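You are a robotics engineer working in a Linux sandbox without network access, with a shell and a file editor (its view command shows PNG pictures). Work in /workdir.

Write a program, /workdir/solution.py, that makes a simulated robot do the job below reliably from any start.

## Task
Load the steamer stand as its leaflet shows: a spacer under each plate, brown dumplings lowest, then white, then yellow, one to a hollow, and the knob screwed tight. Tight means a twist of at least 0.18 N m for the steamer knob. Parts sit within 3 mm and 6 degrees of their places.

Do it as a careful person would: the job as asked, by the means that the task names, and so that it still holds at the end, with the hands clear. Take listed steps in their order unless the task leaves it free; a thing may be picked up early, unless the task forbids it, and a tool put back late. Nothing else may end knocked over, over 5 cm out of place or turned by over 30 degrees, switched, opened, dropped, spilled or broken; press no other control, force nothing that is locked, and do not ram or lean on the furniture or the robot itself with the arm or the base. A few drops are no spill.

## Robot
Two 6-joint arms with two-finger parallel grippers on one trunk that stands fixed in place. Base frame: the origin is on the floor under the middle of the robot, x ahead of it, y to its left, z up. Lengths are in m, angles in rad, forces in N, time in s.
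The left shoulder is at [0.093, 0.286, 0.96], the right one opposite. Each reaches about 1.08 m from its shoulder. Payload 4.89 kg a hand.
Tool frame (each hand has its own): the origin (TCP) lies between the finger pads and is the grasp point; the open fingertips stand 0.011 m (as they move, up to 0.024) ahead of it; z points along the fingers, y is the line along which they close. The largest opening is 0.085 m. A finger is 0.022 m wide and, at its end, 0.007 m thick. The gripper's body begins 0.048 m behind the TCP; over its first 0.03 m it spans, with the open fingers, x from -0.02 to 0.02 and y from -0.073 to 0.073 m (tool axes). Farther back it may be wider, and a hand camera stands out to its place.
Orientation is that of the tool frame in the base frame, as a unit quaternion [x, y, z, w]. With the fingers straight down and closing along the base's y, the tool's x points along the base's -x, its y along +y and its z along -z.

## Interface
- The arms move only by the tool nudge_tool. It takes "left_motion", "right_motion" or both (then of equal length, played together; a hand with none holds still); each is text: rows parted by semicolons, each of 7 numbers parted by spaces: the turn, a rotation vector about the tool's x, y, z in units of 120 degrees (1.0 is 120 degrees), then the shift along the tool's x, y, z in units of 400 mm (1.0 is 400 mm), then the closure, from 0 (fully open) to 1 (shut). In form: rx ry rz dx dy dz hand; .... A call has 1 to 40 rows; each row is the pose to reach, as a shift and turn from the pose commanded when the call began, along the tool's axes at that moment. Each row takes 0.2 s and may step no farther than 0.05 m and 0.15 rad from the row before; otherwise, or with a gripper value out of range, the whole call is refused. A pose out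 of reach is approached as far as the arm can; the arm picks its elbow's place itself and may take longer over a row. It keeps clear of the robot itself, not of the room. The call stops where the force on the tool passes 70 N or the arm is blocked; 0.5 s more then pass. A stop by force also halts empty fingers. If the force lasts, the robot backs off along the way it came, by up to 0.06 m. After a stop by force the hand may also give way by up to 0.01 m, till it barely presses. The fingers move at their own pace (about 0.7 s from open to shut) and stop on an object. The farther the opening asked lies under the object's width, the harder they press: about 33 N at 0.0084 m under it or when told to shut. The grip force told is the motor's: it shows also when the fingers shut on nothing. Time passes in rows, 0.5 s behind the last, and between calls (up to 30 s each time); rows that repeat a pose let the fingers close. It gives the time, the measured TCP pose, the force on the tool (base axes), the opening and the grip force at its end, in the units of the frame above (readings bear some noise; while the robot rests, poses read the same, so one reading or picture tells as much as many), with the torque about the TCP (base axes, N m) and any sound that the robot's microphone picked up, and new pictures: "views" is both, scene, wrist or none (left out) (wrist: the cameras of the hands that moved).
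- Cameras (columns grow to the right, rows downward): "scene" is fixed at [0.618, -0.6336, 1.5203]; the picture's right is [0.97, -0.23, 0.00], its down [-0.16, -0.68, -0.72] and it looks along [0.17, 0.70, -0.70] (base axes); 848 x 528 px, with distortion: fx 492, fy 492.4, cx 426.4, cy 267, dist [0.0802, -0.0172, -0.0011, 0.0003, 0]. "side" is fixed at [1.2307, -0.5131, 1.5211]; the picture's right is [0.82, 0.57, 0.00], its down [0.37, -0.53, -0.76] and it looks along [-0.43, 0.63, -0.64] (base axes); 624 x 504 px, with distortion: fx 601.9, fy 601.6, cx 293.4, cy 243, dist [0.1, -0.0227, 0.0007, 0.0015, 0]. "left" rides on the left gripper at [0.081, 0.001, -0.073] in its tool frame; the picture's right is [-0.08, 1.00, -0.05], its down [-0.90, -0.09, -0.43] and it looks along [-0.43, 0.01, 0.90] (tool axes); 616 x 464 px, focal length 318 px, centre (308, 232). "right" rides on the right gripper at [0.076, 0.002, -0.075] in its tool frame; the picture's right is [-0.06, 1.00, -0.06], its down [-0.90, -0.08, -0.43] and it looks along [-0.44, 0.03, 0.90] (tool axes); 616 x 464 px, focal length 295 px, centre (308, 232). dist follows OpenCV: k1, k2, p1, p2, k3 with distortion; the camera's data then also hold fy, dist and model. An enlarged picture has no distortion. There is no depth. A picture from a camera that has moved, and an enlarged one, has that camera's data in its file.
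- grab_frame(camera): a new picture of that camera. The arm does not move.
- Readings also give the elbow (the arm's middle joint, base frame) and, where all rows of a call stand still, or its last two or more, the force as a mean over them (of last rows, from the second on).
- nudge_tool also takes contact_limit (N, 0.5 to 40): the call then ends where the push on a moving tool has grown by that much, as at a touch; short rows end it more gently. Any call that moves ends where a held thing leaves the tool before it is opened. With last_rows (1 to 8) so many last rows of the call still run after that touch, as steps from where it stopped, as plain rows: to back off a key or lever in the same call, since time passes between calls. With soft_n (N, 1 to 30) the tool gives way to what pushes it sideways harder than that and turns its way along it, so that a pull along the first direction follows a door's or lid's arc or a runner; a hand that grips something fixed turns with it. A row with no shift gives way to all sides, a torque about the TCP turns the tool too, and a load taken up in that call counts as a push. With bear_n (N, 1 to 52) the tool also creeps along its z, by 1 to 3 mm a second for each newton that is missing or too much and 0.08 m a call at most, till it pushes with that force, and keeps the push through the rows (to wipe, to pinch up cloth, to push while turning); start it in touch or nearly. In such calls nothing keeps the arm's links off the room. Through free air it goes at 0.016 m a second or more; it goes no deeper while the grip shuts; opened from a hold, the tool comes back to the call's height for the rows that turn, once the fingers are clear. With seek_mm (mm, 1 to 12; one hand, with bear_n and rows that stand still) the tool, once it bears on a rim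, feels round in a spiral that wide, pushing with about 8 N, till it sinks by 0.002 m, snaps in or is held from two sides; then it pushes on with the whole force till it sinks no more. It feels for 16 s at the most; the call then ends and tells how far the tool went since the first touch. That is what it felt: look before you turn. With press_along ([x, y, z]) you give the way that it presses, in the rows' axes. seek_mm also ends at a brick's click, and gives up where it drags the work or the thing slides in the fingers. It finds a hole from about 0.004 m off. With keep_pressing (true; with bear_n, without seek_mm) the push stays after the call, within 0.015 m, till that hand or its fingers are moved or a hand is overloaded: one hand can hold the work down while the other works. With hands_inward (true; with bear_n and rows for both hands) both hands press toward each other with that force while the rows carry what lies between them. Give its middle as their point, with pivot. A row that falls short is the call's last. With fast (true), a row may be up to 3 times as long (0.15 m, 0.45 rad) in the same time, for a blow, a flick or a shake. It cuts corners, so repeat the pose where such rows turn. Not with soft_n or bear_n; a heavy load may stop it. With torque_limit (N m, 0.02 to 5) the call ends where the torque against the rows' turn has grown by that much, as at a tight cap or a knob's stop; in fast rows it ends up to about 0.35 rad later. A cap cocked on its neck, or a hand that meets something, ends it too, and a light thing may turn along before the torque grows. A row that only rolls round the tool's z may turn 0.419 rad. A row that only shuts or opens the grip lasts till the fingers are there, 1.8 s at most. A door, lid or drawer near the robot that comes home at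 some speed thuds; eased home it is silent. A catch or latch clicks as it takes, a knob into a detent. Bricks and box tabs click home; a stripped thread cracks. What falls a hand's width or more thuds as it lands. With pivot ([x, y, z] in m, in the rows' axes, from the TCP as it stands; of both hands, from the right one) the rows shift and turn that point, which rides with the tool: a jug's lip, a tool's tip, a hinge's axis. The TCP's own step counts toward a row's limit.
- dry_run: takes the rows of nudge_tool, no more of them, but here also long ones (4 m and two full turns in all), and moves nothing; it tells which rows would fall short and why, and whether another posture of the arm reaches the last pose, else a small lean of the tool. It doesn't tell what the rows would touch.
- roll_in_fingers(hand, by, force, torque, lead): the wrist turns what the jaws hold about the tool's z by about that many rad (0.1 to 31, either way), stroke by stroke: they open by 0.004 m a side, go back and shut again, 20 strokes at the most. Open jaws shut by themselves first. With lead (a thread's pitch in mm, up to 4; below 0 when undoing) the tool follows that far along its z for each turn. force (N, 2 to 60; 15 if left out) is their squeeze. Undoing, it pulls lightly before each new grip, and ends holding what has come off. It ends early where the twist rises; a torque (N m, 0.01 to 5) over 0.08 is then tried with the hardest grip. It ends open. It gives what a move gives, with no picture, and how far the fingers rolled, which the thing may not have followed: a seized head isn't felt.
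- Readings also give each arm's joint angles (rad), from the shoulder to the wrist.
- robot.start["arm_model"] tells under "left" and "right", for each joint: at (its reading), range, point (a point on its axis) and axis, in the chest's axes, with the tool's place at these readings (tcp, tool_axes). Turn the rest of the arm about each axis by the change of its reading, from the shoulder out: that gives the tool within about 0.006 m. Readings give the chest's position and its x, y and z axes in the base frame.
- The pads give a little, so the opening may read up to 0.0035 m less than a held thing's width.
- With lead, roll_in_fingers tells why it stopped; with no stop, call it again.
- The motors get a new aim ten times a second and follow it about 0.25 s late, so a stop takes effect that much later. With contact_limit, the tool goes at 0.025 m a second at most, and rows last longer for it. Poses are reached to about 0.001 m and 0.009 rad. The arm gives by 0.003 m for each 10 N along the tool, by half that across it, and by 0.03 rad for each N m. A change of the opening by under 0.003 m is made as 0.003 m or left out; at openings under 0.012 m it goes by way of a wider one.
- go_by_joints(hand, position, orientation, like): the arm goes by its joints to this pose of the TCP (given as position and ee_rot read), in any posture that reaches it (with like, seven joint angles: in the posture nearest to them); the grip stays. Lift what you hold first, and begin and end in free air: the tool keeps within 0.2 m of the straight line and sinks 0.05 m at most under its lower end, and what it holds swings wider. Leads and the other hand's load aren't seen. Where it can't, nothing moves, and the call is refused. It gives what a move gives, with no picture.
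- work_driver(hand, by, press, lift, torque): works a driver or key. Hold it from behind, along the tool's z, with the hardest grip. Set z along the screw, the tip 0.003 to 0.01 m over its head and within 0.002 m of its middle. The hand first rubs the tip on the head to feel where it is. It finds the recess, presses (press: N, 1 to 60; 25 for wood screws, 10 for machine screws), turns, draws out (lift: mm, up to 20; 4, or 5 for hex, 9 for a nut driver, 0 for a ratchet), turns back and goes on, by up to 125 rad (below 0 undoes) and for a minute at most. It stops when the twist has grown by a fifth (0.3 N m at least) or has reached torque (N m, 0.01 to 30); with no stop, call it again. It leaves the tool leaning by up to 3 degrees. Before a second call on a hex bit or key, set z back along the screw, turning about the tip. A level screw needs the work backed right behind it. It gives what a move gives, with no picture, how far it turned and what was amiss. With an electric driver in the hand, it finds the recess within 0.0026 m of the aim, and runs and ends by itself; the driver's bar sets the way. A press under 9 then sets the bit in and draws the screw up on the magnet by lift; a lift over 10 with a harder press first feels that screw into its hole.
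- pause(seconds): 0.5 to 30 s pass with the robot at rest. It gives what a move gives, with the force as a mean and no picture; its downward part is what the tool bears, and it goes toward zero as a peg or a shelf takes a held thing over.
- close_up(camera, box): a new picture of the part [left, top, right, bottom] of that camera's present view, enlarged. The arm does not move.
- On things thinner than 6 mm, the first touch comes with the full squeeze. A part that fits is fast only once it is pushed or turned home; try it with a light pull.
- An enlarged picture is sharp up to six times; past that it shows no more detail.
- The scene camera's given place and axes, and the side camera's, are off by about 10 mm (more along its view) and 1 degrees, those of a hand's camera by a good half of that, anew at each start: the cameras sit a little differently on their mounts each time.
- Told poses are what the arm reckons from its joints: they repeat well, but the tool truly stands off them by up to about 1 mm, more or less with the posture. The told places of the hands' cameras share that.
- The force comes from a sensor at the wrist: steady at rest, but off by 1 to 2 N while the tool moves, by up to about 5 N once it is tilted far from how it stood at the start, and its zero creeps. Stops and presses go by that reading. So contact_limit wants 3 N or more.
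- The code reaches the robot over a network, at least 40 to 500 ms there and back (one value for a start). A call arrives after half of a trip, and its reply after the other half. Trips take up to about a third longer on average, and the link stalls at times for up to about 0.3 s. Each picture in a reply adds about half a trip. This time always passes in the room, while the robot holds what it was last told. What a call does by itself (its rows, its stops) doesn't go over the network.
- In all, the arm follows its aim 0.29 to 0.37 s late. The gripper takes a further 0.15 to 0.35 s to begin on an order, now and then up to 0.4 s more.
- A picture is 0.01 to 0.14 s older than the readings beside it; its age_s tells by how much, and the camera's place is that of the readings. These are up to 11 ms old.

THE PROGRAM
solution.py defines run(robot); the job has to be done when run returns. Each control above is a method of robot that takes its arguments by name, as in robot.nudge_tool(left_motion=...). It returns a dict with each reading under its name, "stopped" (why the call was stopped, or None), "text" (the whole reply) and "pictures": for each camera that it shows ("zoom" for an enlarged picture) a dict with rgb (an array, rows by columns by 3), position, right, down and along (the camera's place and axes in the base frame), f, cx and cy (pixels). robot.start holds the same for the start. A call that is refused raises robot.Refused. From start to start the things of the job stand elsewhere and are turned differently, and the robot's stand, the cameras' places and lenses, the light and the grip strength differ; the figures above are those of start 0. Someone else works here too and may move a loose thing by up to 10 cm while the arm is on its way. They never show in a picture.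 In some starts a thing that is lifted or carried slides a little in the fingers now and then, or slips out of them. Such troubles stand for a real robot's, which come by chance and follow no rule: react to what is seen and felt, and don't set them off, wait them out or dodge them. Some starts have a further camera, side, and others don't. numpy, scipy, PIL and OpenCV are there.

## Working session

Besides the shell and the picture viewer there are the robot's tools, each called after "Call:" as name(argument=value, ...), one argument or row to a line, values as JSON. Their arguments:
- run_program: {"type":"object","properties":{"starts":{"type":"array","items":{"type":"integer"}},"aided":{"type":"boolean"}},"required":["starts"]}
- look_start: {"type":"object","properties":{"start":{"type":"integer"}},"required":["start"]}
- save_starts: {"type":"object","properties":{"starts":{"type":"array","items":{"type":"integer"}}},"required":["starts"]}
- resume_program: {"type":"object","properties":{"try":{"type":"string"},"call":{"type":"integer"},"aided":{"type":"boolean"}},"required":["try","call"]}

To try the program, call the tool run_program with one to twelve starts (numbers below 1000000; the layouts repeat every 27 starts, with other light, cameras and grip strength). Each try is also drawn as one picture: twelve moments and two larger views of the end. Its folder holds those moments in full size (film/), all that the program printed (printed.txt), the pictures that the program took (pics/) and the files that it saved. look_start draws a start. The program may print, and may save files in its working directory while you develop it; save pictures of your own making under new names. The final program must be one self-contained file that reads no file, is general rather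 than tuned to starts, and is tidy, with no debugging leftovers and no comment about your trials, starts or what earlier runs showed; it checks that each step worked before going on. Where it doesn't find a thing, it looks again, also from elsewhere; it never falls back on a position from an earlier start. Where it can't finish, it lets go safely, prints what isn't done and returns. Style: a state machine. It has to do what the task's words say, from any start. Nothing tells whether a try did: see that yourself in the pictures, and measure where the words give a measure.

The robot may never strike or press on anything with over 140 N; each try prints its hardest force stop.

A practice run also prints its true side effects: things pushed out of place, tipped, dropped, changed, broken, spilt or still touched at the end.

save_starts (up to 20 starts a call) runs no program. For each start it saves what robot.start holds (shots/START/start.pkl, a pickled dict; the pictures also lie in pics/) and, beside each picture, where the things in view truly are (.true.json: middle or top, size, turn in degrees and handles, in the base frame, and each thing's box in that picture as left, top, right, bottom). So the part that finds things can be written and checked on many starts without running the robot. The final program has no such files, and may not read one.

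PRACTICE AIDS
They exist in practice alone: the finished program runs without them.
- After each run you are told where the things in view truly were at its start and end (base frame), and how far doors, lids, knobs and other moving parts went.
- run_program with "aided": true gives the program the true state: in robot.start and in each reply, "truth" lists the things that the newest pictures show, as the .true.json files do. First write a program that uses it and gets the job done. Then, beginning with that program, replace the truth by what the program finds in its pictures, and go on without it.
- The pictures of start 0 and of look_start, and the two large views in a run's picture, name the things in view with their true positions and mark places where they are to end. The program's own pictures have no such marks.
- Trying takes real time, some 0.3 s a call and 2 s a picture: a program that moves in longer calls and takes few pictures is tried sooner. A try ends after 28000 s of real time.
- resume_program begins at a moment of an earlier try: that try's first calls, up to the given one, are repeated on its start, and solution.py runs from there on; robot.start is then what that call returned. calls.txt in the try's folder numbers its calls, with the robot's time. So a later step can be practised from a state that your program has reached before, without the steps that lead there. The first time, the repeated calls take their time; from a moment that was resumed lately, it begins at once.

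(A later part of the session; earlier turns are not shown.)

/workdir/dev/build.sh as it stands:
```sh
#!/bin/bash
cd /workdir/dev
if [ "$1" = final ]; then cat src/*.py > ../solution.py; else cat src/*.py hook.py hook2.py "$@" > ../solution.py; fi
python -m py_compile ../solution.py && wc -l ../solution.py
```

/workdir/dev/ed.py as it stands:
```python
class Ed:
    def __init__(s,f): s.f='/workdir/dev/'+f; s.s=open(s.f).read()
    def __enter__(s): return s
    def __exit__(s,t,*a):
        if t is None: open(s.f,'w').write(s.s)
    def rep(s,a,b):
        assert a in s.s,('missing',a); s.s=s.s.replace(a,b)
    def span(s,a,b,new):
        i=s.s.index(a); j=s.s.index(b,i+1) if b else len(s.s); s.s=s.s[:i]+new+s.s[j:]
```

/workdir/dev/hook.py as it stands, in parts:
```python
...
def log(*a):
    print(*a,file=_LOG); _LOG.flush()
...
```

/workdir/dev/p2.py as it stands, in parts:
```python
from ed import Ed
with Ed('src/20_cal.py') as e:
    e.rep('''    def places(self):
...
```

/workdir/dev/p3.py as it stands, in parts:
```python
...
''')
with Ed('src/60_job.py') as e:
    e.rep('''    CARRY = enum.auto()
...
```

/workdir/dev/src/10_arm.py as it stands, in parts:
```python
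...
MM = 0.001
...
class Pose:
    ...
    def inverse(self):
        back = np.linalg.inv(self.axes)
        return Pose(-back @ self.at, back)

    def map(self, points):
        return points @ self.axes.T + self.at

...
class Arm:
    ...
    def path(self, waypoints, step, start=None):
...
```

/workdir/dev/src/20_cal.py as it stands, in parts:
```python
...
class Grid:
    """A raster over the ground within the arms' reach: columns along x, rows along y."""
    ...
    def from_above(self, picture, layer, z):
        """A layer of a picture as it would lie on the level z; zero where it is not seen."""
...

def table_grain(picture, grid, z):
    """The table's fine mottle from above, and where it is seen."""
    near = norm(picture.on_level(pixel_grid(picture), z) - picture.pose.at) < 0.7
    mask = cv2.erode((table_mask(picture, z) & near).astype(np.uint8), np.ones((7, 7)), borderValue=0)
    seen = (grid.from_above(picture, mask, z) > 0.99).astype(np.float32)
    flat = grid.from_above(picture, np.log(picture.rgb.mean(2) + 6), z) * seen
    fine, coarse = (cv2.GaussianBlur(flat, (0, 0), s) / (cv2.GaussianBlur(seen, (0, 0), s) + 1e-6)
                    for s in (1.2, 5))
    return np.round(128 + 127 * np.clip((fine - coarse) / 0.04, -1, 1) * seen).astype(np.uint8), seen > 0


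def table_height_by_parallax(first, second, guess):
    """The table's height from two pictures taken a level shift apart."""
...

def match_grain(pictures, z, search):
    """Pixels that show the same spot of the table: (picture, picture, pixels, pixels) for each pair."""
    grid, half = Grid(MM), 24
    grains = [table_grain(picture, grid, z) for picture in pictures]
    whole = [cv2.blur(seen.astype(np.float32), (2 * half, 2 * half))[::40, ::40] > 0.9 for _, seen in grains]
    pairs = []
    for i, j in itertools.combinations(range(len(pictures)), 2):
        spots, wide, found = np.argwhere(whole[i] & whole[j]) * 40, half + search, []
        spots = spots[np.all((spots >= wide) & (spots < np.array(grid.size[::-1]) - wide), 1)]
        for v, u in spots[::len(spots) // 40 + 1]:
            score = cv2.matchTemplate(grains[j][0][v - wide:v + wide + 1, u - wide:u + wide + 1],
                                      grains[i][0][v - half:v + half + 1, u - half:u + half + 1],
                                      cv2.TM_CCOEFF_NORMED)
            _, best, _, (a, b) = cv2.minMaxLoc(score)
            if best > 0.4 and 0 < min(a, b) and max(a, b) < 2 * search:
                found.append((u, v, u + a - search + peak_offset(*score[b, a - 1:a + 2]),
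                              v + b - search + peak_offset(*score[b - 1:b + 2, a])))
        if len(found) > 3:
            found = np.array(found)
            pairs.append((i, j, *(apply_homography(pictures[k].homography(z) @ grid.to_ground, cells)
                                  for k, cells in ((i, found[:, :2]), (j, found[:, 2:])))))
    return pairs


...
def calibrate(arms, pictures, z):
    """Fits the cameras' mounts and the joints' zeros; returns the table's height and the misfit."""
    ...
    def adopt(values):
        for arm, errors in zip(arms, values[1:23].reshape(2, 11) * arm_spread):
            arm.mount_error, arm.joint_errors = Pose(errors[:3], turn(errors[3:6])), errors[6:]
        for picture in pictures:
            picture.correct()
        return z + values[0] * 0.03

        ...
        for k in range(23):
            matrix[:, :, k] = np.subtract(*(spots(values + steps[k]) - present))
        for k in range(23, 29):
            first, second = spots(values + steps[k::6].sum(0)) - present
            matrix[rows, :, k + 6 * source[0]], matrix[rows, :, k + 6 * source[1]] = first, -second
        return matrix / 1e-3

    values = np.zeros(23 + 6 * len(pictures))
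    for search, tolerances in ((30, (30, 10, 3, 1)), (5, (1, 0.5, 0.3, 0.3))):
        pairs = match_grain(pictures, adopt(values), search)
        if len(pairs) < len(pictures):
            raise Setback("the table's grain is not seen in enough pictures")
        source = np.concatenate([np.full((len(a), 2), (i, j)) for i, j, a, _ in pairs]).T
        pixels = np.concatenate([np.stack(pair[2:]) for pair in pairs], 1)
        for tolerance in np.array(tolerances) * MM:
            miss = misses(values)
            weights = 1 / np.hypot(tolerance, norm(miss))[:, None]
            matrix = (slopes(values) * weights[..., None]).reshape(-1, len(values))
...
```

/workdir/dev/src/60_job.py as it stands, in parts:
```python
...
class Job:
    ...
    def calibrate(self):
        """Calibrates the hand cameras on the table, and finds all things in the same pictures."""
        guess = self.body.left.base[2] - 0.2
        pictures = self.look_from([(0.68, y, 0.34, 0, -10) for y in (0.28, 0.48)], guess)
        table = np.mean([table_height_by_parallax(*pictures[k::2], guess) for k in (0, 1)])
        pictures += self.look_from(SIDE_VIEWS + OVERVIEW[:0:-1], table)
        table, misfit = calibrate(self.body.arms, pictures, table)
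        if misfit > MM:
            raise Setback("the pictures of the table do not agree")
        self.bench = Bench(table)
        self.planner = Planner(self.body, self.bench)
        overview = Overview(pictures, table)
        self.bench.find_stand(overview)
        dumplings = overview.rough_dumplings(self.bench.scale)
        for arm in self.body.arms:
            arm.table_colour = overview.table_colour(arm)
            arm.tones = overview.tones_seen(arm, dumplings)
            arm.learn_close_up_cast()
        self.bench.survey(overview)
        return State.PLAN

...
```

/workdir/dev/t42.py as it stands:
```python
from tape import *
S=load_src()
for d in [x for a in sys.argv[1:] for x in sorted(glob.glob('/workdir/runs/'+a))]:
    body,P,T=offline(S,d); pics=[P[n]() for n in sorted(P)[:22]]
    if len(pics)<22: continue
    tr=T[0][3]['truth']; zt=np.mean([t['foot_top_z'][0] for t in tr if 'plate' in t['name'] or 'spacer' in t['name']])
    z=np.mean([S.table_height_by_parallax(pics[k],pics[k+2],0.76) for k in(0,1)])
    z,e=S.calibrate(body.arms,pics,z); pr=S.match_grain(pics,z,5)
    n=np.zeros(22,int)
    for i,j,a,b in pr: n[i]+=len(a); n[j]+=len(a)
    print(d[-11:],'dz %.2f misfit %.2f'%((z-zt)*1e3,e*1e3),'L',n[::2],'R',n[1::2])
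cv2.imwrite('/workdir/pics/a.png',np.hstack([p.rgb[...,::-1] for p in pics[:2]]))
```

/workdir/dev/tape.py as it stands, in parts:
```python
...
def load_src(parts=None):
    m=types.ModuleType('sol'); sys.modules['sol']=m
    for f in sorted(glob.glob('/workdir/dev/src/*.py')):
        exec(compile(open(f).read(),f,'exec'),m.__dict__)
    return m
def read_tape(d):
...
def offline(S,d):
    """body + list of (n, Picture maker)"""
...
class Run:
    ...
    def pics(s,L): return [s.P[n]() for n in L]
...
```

View /workdir/pics/a.png

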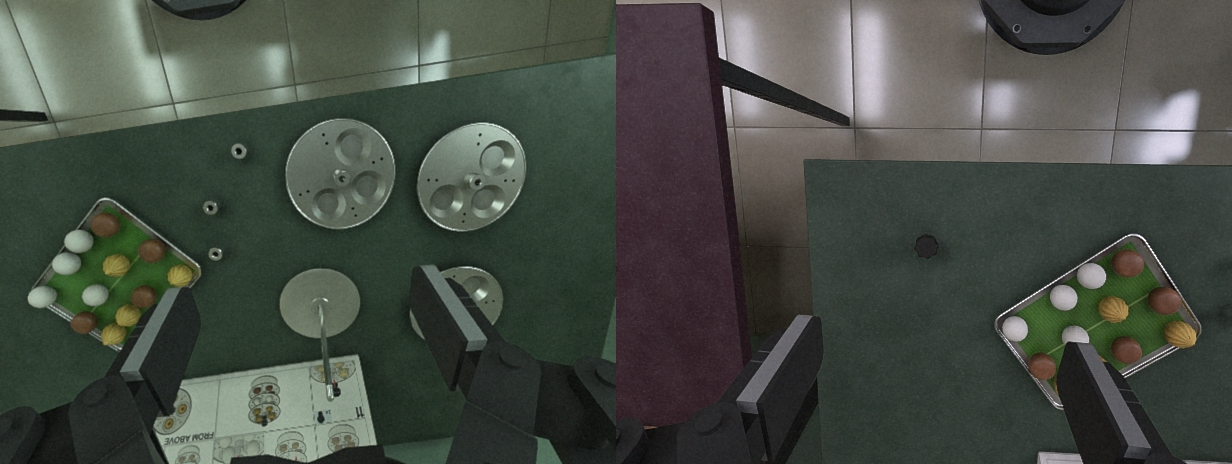

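```bash
cd /workdir/dev && cat > t43.py <<'E'
# cache the calibration pictures of many runs
from tape import *
S=load_src(); seen=set()
for d in sorted(glob.glob('/workdir/runs/0[23]*'))[::-1]:
    s=d.split('start')[-1]
    if s in seen or not os.path.exists(d+'/tape.pkl'): continue
    T=read_tape(d)
    g=[x for x in T if x[1]=='grab_frame' and x[0]<40]
    if len(g)<22 or 'truth' not in T[0][3]: continue
    seen.add(s); nz=[]
    for x in g[:2]:
        im=cv2.imread(list(x[3]['pictures'].values())[0]['file']).astype(np.float32); l=np.log(im.mean(2)+6); h=l-cv2.GaussianBlur(l,(0,0),1.2); nz+=[np.median(abs(h[150:300,200:420]))*1.48*1e3,np.median(im[150:300,200:420])]
    print(os.path.basename(d),*np.round(nz).astype(int))
E
python t43.py | sort -k2 -n | tr '\n' ';'
```

```text
037_start52 9 69 28 75;028_start13 12 71 19 72;032_start26 12 80 30 67;037_start49 12 72 51 62;028_start17 13 81 21 73;038_start51 14 68 15 66;028_start10 15 73 16 71;035_start43 15 66 19 69;037_start47 15 80 16 83;022_start2 16 74 25 68;031_start14 17 64 13 57;032_start19 17 72 19 62;032_start23 17 54 26 62;033_start27 17 64 15 68;035_start44 17 69 18 70;037_start55 17 70 26 66;032_start18 18 73 25 71;033_start30 18 68 18 63;037_start45 18 75 20 73;037_start46 18 85 15 88;023_start15 19 85 22 77;032_start25 19 67 32 65;028_start4 20 46 25 60;031_start16 20 71 20 79;023_start22 21 59 20 59;031_start12 22 81 28 68;032_start21 22 71 20 85;033_start31 22 82 17 85;037_start53 22 71 15 87;028_start11 24 84 17 77;034_start28 24 67 25 67;037_start48 26 72 20 84;034_start29 29 69 15 76;022_start1 30 85 34 64;035_start42 31 73 20 52;033_start32 32 65 14 61;037_start50 32 51 28 66;038_start54 33 54 28 60;037_start56 35 66 23 55;
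```

```bash
cd /workdir/dev && cat > t44.py <<'E'
from tape import *
S=load_src()
d=glob.glob('/workdir/runs/'+sys.argv[1])[0]
body,P,T=offline(S,d); pics=[P[n]() for n in sorted(P)[:22]]
tr=T[0][3]['truth']; z=np.mean([t['foot_top_z'][0] for t in tr if 'plate' in t['name'] or 'spacer' in t['name']])
g=S.Grid(0.001); ims=[S.table_grain(pics[k],g,z)[0][700:1700,100:750] for k in (0,2,18)]
cv2.imwrite('/workdir/pics/a.png',cv2.resize(np.hstack(ims),None,fx=0.7,fy=0.7,interpolation=cv2.INTER_AREA))
E
python t44.py 038_start54
```

```text
(no output)
```

View /workdir/pics/a.png

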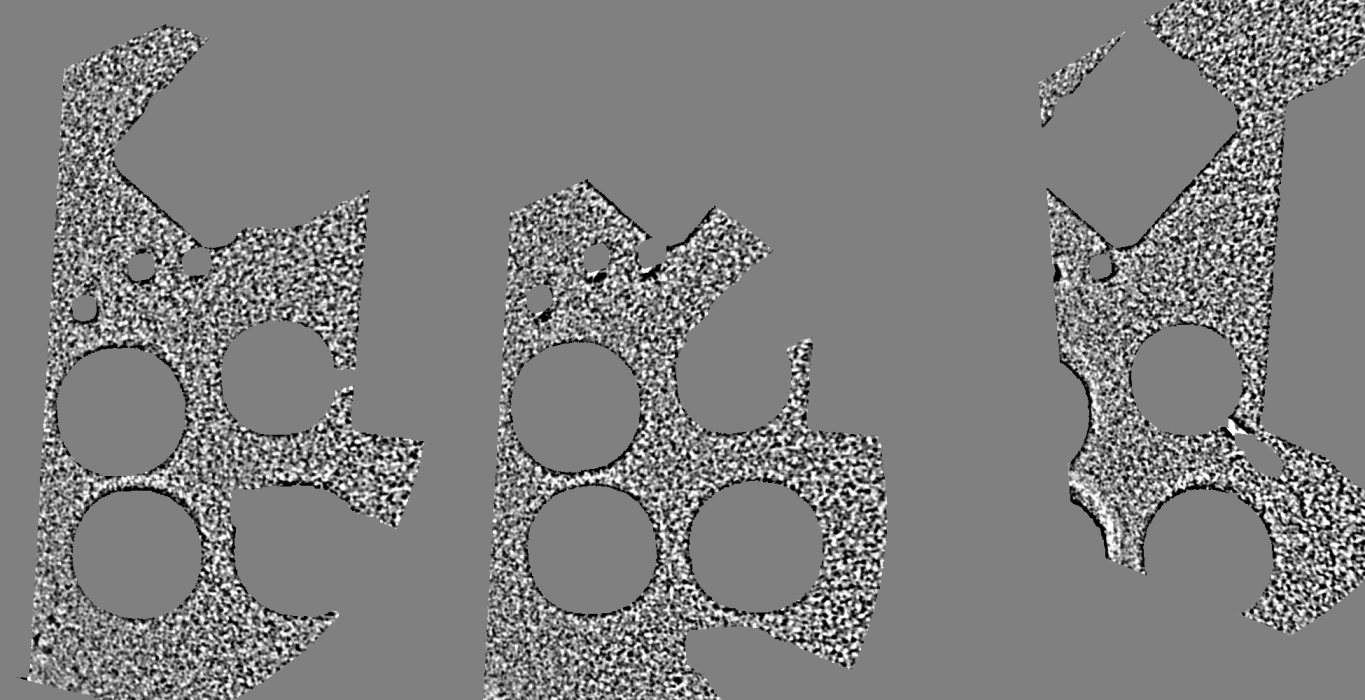

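```bash
cd /workdir/dev && cat > t45.py <<'E'
# cross-spectrum (signal) and difference spectrum (noise) of the table's grain
from tape import *
S=load_src()
for r in sys.argv[1:]:
    d=glob.glob('/workdir/runs/'+r)[0]; R=Run(S,d); pics=R.pics(sorted(R.P)[:22]); z=R.b['table']; g=S.Grid(0.001)
    for side in (0,1):
        L=[]
        for p in pics[side::2]:
            seen=S.table_grain(p,g,z)[1]; L.append((g.from_above(p,np.log(p.rgb.astype(np.float32)+6),z),seen))
        f=np.hypot(*np.meshgrid(np.fft.fftfreq(48),np.fft.fftfreq(48))); w=np.outer(np.hanning(48),np.hanning(48)); sig=0;tot=0;n=0
        for i in range(11):
            for j in range(i):
                ok=cv2.erode((L[i][1]&L[j][1]).astype(np.uint8),np.ones((49,49)))[::40,::40]
                for v,u in np.argwhere(ok)*40:
                    if min(u,v)<24: continue
                    a,b=[x[0][v-24:v+24,u-24:u+24].mean(2) for x in (L[i],L[j])]
                    if a.shape!=(48,48): continue
                    A,B=np.fft.fft2((a-a.mean())*w),np.fft.fft2((b-b.mean())*w); sig+=(A*B.conj()).real; tot+=(abs(A)**2+abs(B)**2)/2; n+=1
        bins=[(0.02,0.045),(0.045,0.07),(0.07,0.1),(0.1,0.14),(0.14,0.19),(0.19,0.25)]
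        print(r,side,n,'sig',*['%.3f'%(sig[(f>a)&(f<=b)].mean()/n) for a,b in bins],'tot',*['%.3f'%(tot[(f>a)&(f<=b)].mean()/n) for a,b in bins])
E
python t45.py 038_start51 038_start54 037_start56 037_start52
```

```text
038_start51 0 2382 sig 15.867 2.479 0.834 0.408 0.116 0.017 tot 21.137 3.385 1.297 0.683 0.249 0.068
038_start51 1 1791 sig 12.813 2.016 1.123 0.624 0.235 0.048 tot 18.083 2.933 1.429 0.779 0.311 0.080
038_start54 0 943 sig 15.291 2.150 0.933 0.566 0.230 0.044 tot 27.735 7.702 4.905 3.127 1.475 0.553
038_start54 1 2436 sig 17.676 2.811 1.361 0.910 0.488 0.159 tot 24.039 6.094 3.783 2.621 1.517 0.653
037_start56 0 1316 sig 16.092 2.663 0.974 0.481 0.144 0.025 tot 26.553 9.315 5.939 3.523 1.528 0.549
037_start56 1 1695 sig 22.224 3.058 1.160 0.806 0.367 0.094 tot 27.513 4.059 1.588 1.079 0.516 0.162
037_start52 0 1300 sig 13.197 1.914 0.648 0.288 0.060 0.006 tot 18.805 2.478 0.912 0.448 0.140 0.038
037_start52 1 2339 sig 14.897 2.605 1.246 0.841 0.402 0.113 tot 21.761 5.494 3.167 2.125 1.086 0.412
```

```bash
cd /workdir/dev && cat > p4.py <<'E'
from ed import Ed
with Ed('src/20_cal.py') as e:
    e.rep('def table_grain(picture, grid, z):','def table_grain(picture, grid, z, coarsest=5):')
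    e.rep('for s in (1.2, 5))','for s in (1.2, coarsest))')
    e.rep('def match_grain(pictures, z, search):','def match_grain(pictures, z, search, coarsest, least):')
    e.rep('grains = [table_grain(picture, grid, z) for','grains = [table_grain(picture, grid, z, coarsest) for')
    e.rep('if best > 0.4 and','if best > least and')
    e.rep('''    for search, tolerances in ((30, (30, 10, 3, 1)), (5, (1, 0.5, 0.3, 0.3))):
        pairs = match_grain(pictures, adopt(values), search)''','''    for *search, tolerances in STAGES:
        pairs = match_grain(pictures, adopt(values), *search)''')
E
python p4.py; cat > t46.py <<'E'
# calibration under added noise
from tape import *
import time
S=load_src(); np.set_printoptions(precision=1,suppress=True,linewidth=200)
V={'old':((30,5,.4,(30,10,3,1)),(5,5,.4,(1,.5,.3,.3))),
'a':((30,5,.2,(30,10,5,3,1)),(4,5,.12,(1,.5,.5,.4))),
'b':((30,10,.3,(30,10,5,3,1)),(4,5,.15,(1,.5,.5,.4))),
'c':((30,10,.25,(30,10,5,3,1)),(8,7,.2,(3,1,1)),(3,5,.12,(1,.5,.5,.4)))}
def cal(d,noise,v):
    body,P,T=offline(S,d); pics=[P[n]() for n in sorted(P)[:22]]; rg=np.random.default_rng(1); S.STAGES=V[v]
    for p in pics: p.rgb=np.clip(p.rgb+rg.normal(0,noise,p.rgb.shape[:2]+(1,))+0.5,0,255).astype(np.uint8)
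    zt=np.mean([t['foot_top_z'][0] for t in T[0][3]['truth'] if 'plate' in t['name'] or 'spacer' in t['name']])
    zs=[S.table_height_by_parallax(pics[k],pics[k+2],0.76) for k in(0,1)]
    try: z,e=S.calibrate(body.arms,pics,np.mean(zs))
    except S.Setback: return np.array(zs)-zt,np.nan,np.nan,np.zeros(6)
    return np.array(zs)-zt,z-zt,e,np.concatenate([a.mount.inverse().map(np.zeros(3)) for a in body.arms])
for r in sys.argv[3:]:
    d=glob.glob('/workdir/runs/'+r)[0]; ref=None
    for noise in map(float,sys.argv[1].split(',')):
        for v in sys.argv[2].split(','):
            zs,dz,e,m=cal(d,noise,v); ref=m if ref is None else ref
            print(r,noise,v,'par',zs*1e3,'dz %.2f misfit %.2f'%(dz*1e3,e*1e3),'tcp',(m-ref)*1e3,flush=True)
E
python t46.py 0 old,a,b,c 037_start54 038_start54 037_start56 037_start49 > /tmp/o1 & python t46.py 0,2.5,4 old,a,b,c 038_start51 037_start47 > /tmp/o2; wait; cat /tmp/o1 /tmp/o2
```

```text
037_start54 0.0 old par [ 3.5 -0.5] dz -0.71 misfit 0.32 tcp [0. 0. 0. 0. 0. 0.]
037_start54 0.0 a par [ 3.5 -0.5] dz 0.43 misfit 0.57 tcp [-0.9  0.5 -2.   0.2 -0.2  0.3]
037_start54 0.0 b par [ 3.5 -0.5] dz 0.45 misfit 0.57 tcp [-0.9  0.5 -2.   0.2 -0.2  0.3]
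037_start54 0.0 c par [ 3.5 -0.5] dz 0.42 misfit 0.56 tcp [-0.9  0.4 -2.   0.2 -0.2  0.3]
038_start54 0.0 old par [ 3.5 -0.5] dz -1.69 misfit 0.32 tcp [0. 0. 0. 0. 0. 0.]
038_start54 0.0 a par [ 3.5 -0.5] dz -0.12 misfit 0.55 tcp [-0.4 -0.6  1.   0.1 -0.3  0.4]
038_start54 0.0 b par [ 3.5 -0.5] dz -0.07 misfit 0.54 tcp [-0.4 -0.6  0.9  0.1 -0.3  0.4]
038_start54 0.0 c par [ 3.5 -0.5] dz -0.09 misfit 0.54 tcp [-0.4 -0.6  1.   0.1 -0.3  0.4]
037_start56 0.0 old par [10.   3.5] dz 0.01 misfit 0.16 tcp [0. 0. 0. 0. 0. 0.]
037_start56 0.0 a par [10.   3.5] dz 0.10 misfit 0.37 tcp [ 0.6 -0.1  0.1 -0.   0.   0.1]
037_start56 0.0 b par [10.   3.5] dz 0.10 misfit 0.35 tcp [ 0.6 -0.   0.1 -0.   0.   0.1]
037_start56 0.0 c par [10.   3.5] dz 0.10 misfit 0.35 tcp [ 0.6 -0.1  0.1 -0.   0.   0.1]
037_start49 0.0 old par [ 3. -1.] dz 0.70 misfit 0.23 tcp [0. 0. 0. 0. 0. 0.]
037_start49 0.0 a par [ 3. -1.] dz 0.72 misfit 0.24 tcp [ 0. -0.  0. -0.  0. -0.]
037_start49 0.0 b par [ 3. -1.] dz 0.73 misfit 0.24 tcp [ 0. -0.  0. -0.  0. -0.]
037_start49 0.0 c par [ 3. -1.] dz 0.71 misfit 0.24 tcp [ 0. -0.  0. -0.  0. -0.]
038_start51 0.0 old par [-2.5 -6. ] dz 0.03 misfit 0.18 tcp [0. 0. 0. 0. 0. 0.]
038_start51 0.0 a par [-2.5 -6. ] dz -0.05 misfit 0.19 tcp [ 0.  0.  0.  0.  0. -0.]
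038_start51 0.0 b par [-2.5 -6. ] dz -0.05 misfit 0.19 tcp [ 0.  0.  0.  0.  0. -0.]
038_start51 0.0 c par [-2.5 -6. ] dz -0.06 misfit 0.19 tcp [ 0.  0.  0.  0.  0. -0.]
038_start51 2.5 old par [-2.5 -6. ] dz -0.02 misfit 0.34 tcp [ 0.1 -0.2 -0.   0.   0.  -0.1]
038_start51 2.5 a par [-2.5 -6. ] dz -0.18 misfit 0.52 tcp [ 0.   0.  -0.1 -0.   0.  -0.1]
038_start51 2.5 b par [-2.5 -6. ] dz -0.23 misfit 0.52 tcp [ 0.   0.1 -0.2 -0.   0.  -0.1]
038_start51 2.5 c par [-2.5 -6. ] dz -0.21 misfit 0.52 tcp [ 0.   0.1 -0.2 -0.   0.  -0.1]
038_start51 4.0 old par [-2.5 -6. ] dz nan misfit nan tcp [   2.8  -33.6 -107.5   13.6  -35.9 -111.6]
038_start51 4.0 a par [-2.5 -6. ] dz -0.15 misfit 0.92 tcp [-0.  -0.1 -0.  -0.  -0.  -0.1]
038_start51 4.0 b par [-2.5 -6. ] dz -0.00 misfit 0.89 tcp [ 0.  -0.1 -0.   0.  -0.  -0.2]
038_start51 4.0 c par [-2.5 -6. ] dz -0.04 misfit 0.87 tcp [-0.  -0.1 -0.   0.  -0.  -0.2]
037_start47 0.0 old par [ 8.5 -5. ] dz -0.35 misfit 0.12 tcp [0. 0. 0. 0. 0. 0.]
037_start47 0.0 a par [ 8.5 -5. ] dz -0.33 misfit 0.12 tcp [ 0.  0. -0. -0. -0.  0.]
037_start47 0.0 b par [ 8.5 -5. ] dz -0.34 misfit 0.12 tcp [ 0.  0. -0. -0. -0.  0.]
037_start47 0.0 c par [ 8.5 -5. ] dz -0.32 misfit 0.12 tcp [ 0.  0.  0. -0. -0.  0.]
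037_start47 2.5 old par [ 8.5 -5. ] dz -0.38 misfit 0.27 tcp [-0.1  0.   0.1 -0.  -0.   0. ]
037_start47 2.5 a par [ 8.5 -5. ] dz -0.34 misfit 0.29 tcp [-0.1  0.   0.  -0.1 -0.   0. ]
037_start47 2.5 b par [ 8.5 -5. ] dz -0.36 misfit 0.29 tcp [-0.1  0.   0.  -0.1 -0.   0. ]
037_start47 2.5 c par [ 8.5 -5. ] dz -0.35 misfit 0.29 tcp [-0.1  0.   0.  -0.1 -0.   0. ]
037_start47 4.0 old par [ 8.5 -5. ] dz -0.17 misfit 0.32 tcp [-0.3  0.   0.1 -0.1 -0.1  0. ]
037_start47 4.0 a par [ 8.5 -5. ] dz -0.22 misfit 0.51 tcp [-0.1 -0.   0.1 -0.1 -0.  -0. ]
037_start47 4.0 b par [ 8.5 -5. ] dz -0.20 misfit 0.51 tcp [-0.1 -0.1  0.1 -0.1 -0.  -0. ]
037_start47 4.0 c par [ 8.5 -5. ] dz -0.20 misfit 0.51 tcp [-0.2 -0.   0.1 -0.1 -0.  -0. ]
```

```bash
cd /workdir/dev && cat > p5.py <<'E'
from ed import Ed
with Ed('src/20_cal.py') as e:
    e.rep('def table_grain(picture, grid, z, coarsest=5):','def table_grain(picture, grid, z):')
    e.rep('for s in (1.2, coarsest))','for s in (1.2, 5))')
    e.rep('''def match_grain(pictures, z, search, coarsest, least):
    """Pixels that show the same spot of the table: (picture, picture, pixels, pixels) for each pair."""''','''def match_grain(pictures, z, search, least):
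    """Pixels that show the same spot of the table: (picture, picture, pixels, pixels) for each pair.

    search: how far apart they may fall, in mm; least: the least correlation that counts.
    """''')
    e.rep('table_grain(picture, grid, z, coarsest) for','table_grain(picture, grid, z) for')
    e.rep('''    for *search, tolerances in STAGES:
        pairs = match_grain(pictures, adopt(values), *search)
        if len(pairs) < len(pictures):''','''    for search, least, tolerances in ((30, 0.2, (30, 10, 5, 3, 1)), (4, 0.12, (1, 0.5, 0.5, 0.4))):
        pairs = match_grain(pictures, adopt(values), search, least)
        if any(sum(pictures[i].arm is arm is pictures[j].arm for i, j, _, _ in pairs) < 8 for arm in arms):''')
with Ed('src/60_job.py') as e:
    e.rep('if misfit > MM:','if misfit > 1.6 * MM:')
E
python p5.py; python t42.py '037_start5[46]' '037_start49' '022_start1' 037_start50; cp -r src src_bak5; ./build.sh final
```

```text
2076 ../solution.pyTraceback (most recent call last):
  File "/workdir/dev/t42.py", line 8, in <module>
    z,e=S.calibrate(body.arms,pics,z); pr=S.match_grain(pics,z,5)
                                          ~~~~~~~~~~~~~^^^^^^^^^^
TypeError: match_grain() missing 1 required positional argument: 'least'
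```

```bash
cd /workdir/dev && sed -i 's/match_grain(pics,z,5)/match_grain(pics,z,4,0.12)/' t42.py && python t42.py '037_start5[46]' '037_start49' '022_start1' 037_start50; cat t11.py t39.py
```

```text
037_start54 dz 0.43 misfit 0.57 L [349 263 175 187 237 266 340 322 414 468 278] R [406 274 275 291 307 374 495 442 440 437 310]
037_start56 dz 0.10 misfit 0.37 L [343 254 187 215 187 273 339 370 399 352 290] R [420 342 263 272 297 307 373 414 441 400 278]
037_start49 dz 0.72 misfit 0.24 L [365 272 252 254 197 425 356 416 423 424 287] R [396 317 277 289 232 381 341 400 474 388 326]
/022_start1 dz 0.86 misfit 0.46 L [438 234 197 232 166 387 350 414 442 491 299] R [462 390 325 315 351 471 466 423 527 550 332]
037_start50 dz 1.01 misfit 0.91 L [347 301 175 203 206 315 383 348 366 418 217] R [434 251 271 257 278 374 435 448 457 457 311]
# redo the i-th survey of a run offline:  run:i ...
from tape import *
import time
S=load_src(); ims=[]
for a in sys.argv[1:]:
    d,i=a.split(':'); R=Run(S,d); i=int(i); B=R.bench(i); N=int(sorted(glob.glob(R.d+'/bench*.pkl'))[i][-8:-4])
    ns=[n for n,name,kw,rep in R.T if name=='grab_frame' and n<=N]; ns=ns[:22] if i==0 else ns[-20:]
    O=S.Overview(R.pics(ns),B.table); t0=time.time(); f0=S.Bench.identify_fallen; L=[]
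    def f(s,g,p):
        q,t=f0(s,g,p); L.append('%s %.2f %s t%.0f'%(t.shape.name[:2],q,np.round(t.middle,3),t.pose.tilt/S.DEG)); return q,t
    S.Bench.identify_fallen=f; B.survey(O); S.Bench.identify_fallen=f0
    print(a,'%.0fs'%(time.time()-t0),'missing',{s.name:B.missing(s) for s in R.SH.values() if B.missing(s)},'; '.join(L))
    for t in B.doubtful: ims+=[overlay(S,p,[t],B.things([t]),crop=2.5,text=a) for p in O.nearest_pictures(t.top,B.stack)[:3]]
if ims: sheet(ims,6,300,'/workdir/pics/a.png')
from tape import *
S=load_src(); R=Run(S,'037_start56'); B=R.bench(2); N=int(sorted(glob.glob(R.d+'/bench*.pkl'))[2][-8:-4])
P=R.pics([n for n,name,kw,rep in R.T if name=='grab_frame' and n<=N][-20:]); O=S.Overview(P,B.table)
g=S.Thing(S.YELLOW,S.Pose((0.73,-0.14,B.table)),B.scale)
ims=[overlay(S,p,[g],B.stack,crop=4,text=str(k)) for k,p in enumerate(P) if p.shows(g.middle)]
v=O.votes(S.YELLOW,B.scale,0,True); r,c=O.grid.index(g.middle)
im=np.clip(np.exp(O.blend(0.016)+R.body.right.table_colour)*1.3-12,0,255).astype(np.uint8)[...,::-1]
ims+=[cv2.resize(x[r-70:r+70,c-70:c+70],(300,300)) for x in (im,np.dstack([np.clip(v*255,0,255).astype(np.uint8)]*3))]
sheet(ims,6,300,'/workdir/pics/a.png')
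```

```bash
cd /workdir/dev && cat > t47.py <<'E'
from tape import *
S=load_src(); ims=[]
for r in ['037_start50','037_start49','037_start54']:
    body,P,T=offline(S,'/workdir/runs/'+r); pics=[P[n]() for n in sorted(P)[:26]]
    for a,b in ((20,22),(21,24)):
        d=pics[a].rgb.astype(float)-pics[b].rgb; print(r,np.std(d,(0,1))/1.414,np.std(d.mean(2))/1.414,d.mean(),np.median(pics[a].rgb))
    ims.append(np.hstack([pics[k].rgb[...,::-1] for k in (0,1)]))
cv2.imwrite('/workdir/pics/a.png',np.vstack(ims[:2]))
E
python t47.py
```

```text
037_start50 [2.4207 2.4093 2.4047] 2.2662725330542757 2.6820549242424243 55.0
037_start50 [2.3262 2.3301 2.3077] 2.165888808520818 2.4146584378265414 55.0Traceback (most recent call last):
  File "/workdir/dev/t47.py", line 6, in <module>
    d=pics[a].rgb.astype(float)-pics[b].rgb; print(r,np.std(d,(0,1))/1.414,np.std(d.mean(2))/1.414,d.mean(),np.median(pics[a].rgb))
                                ~~~~^^^
IndexError: list index out of range
```

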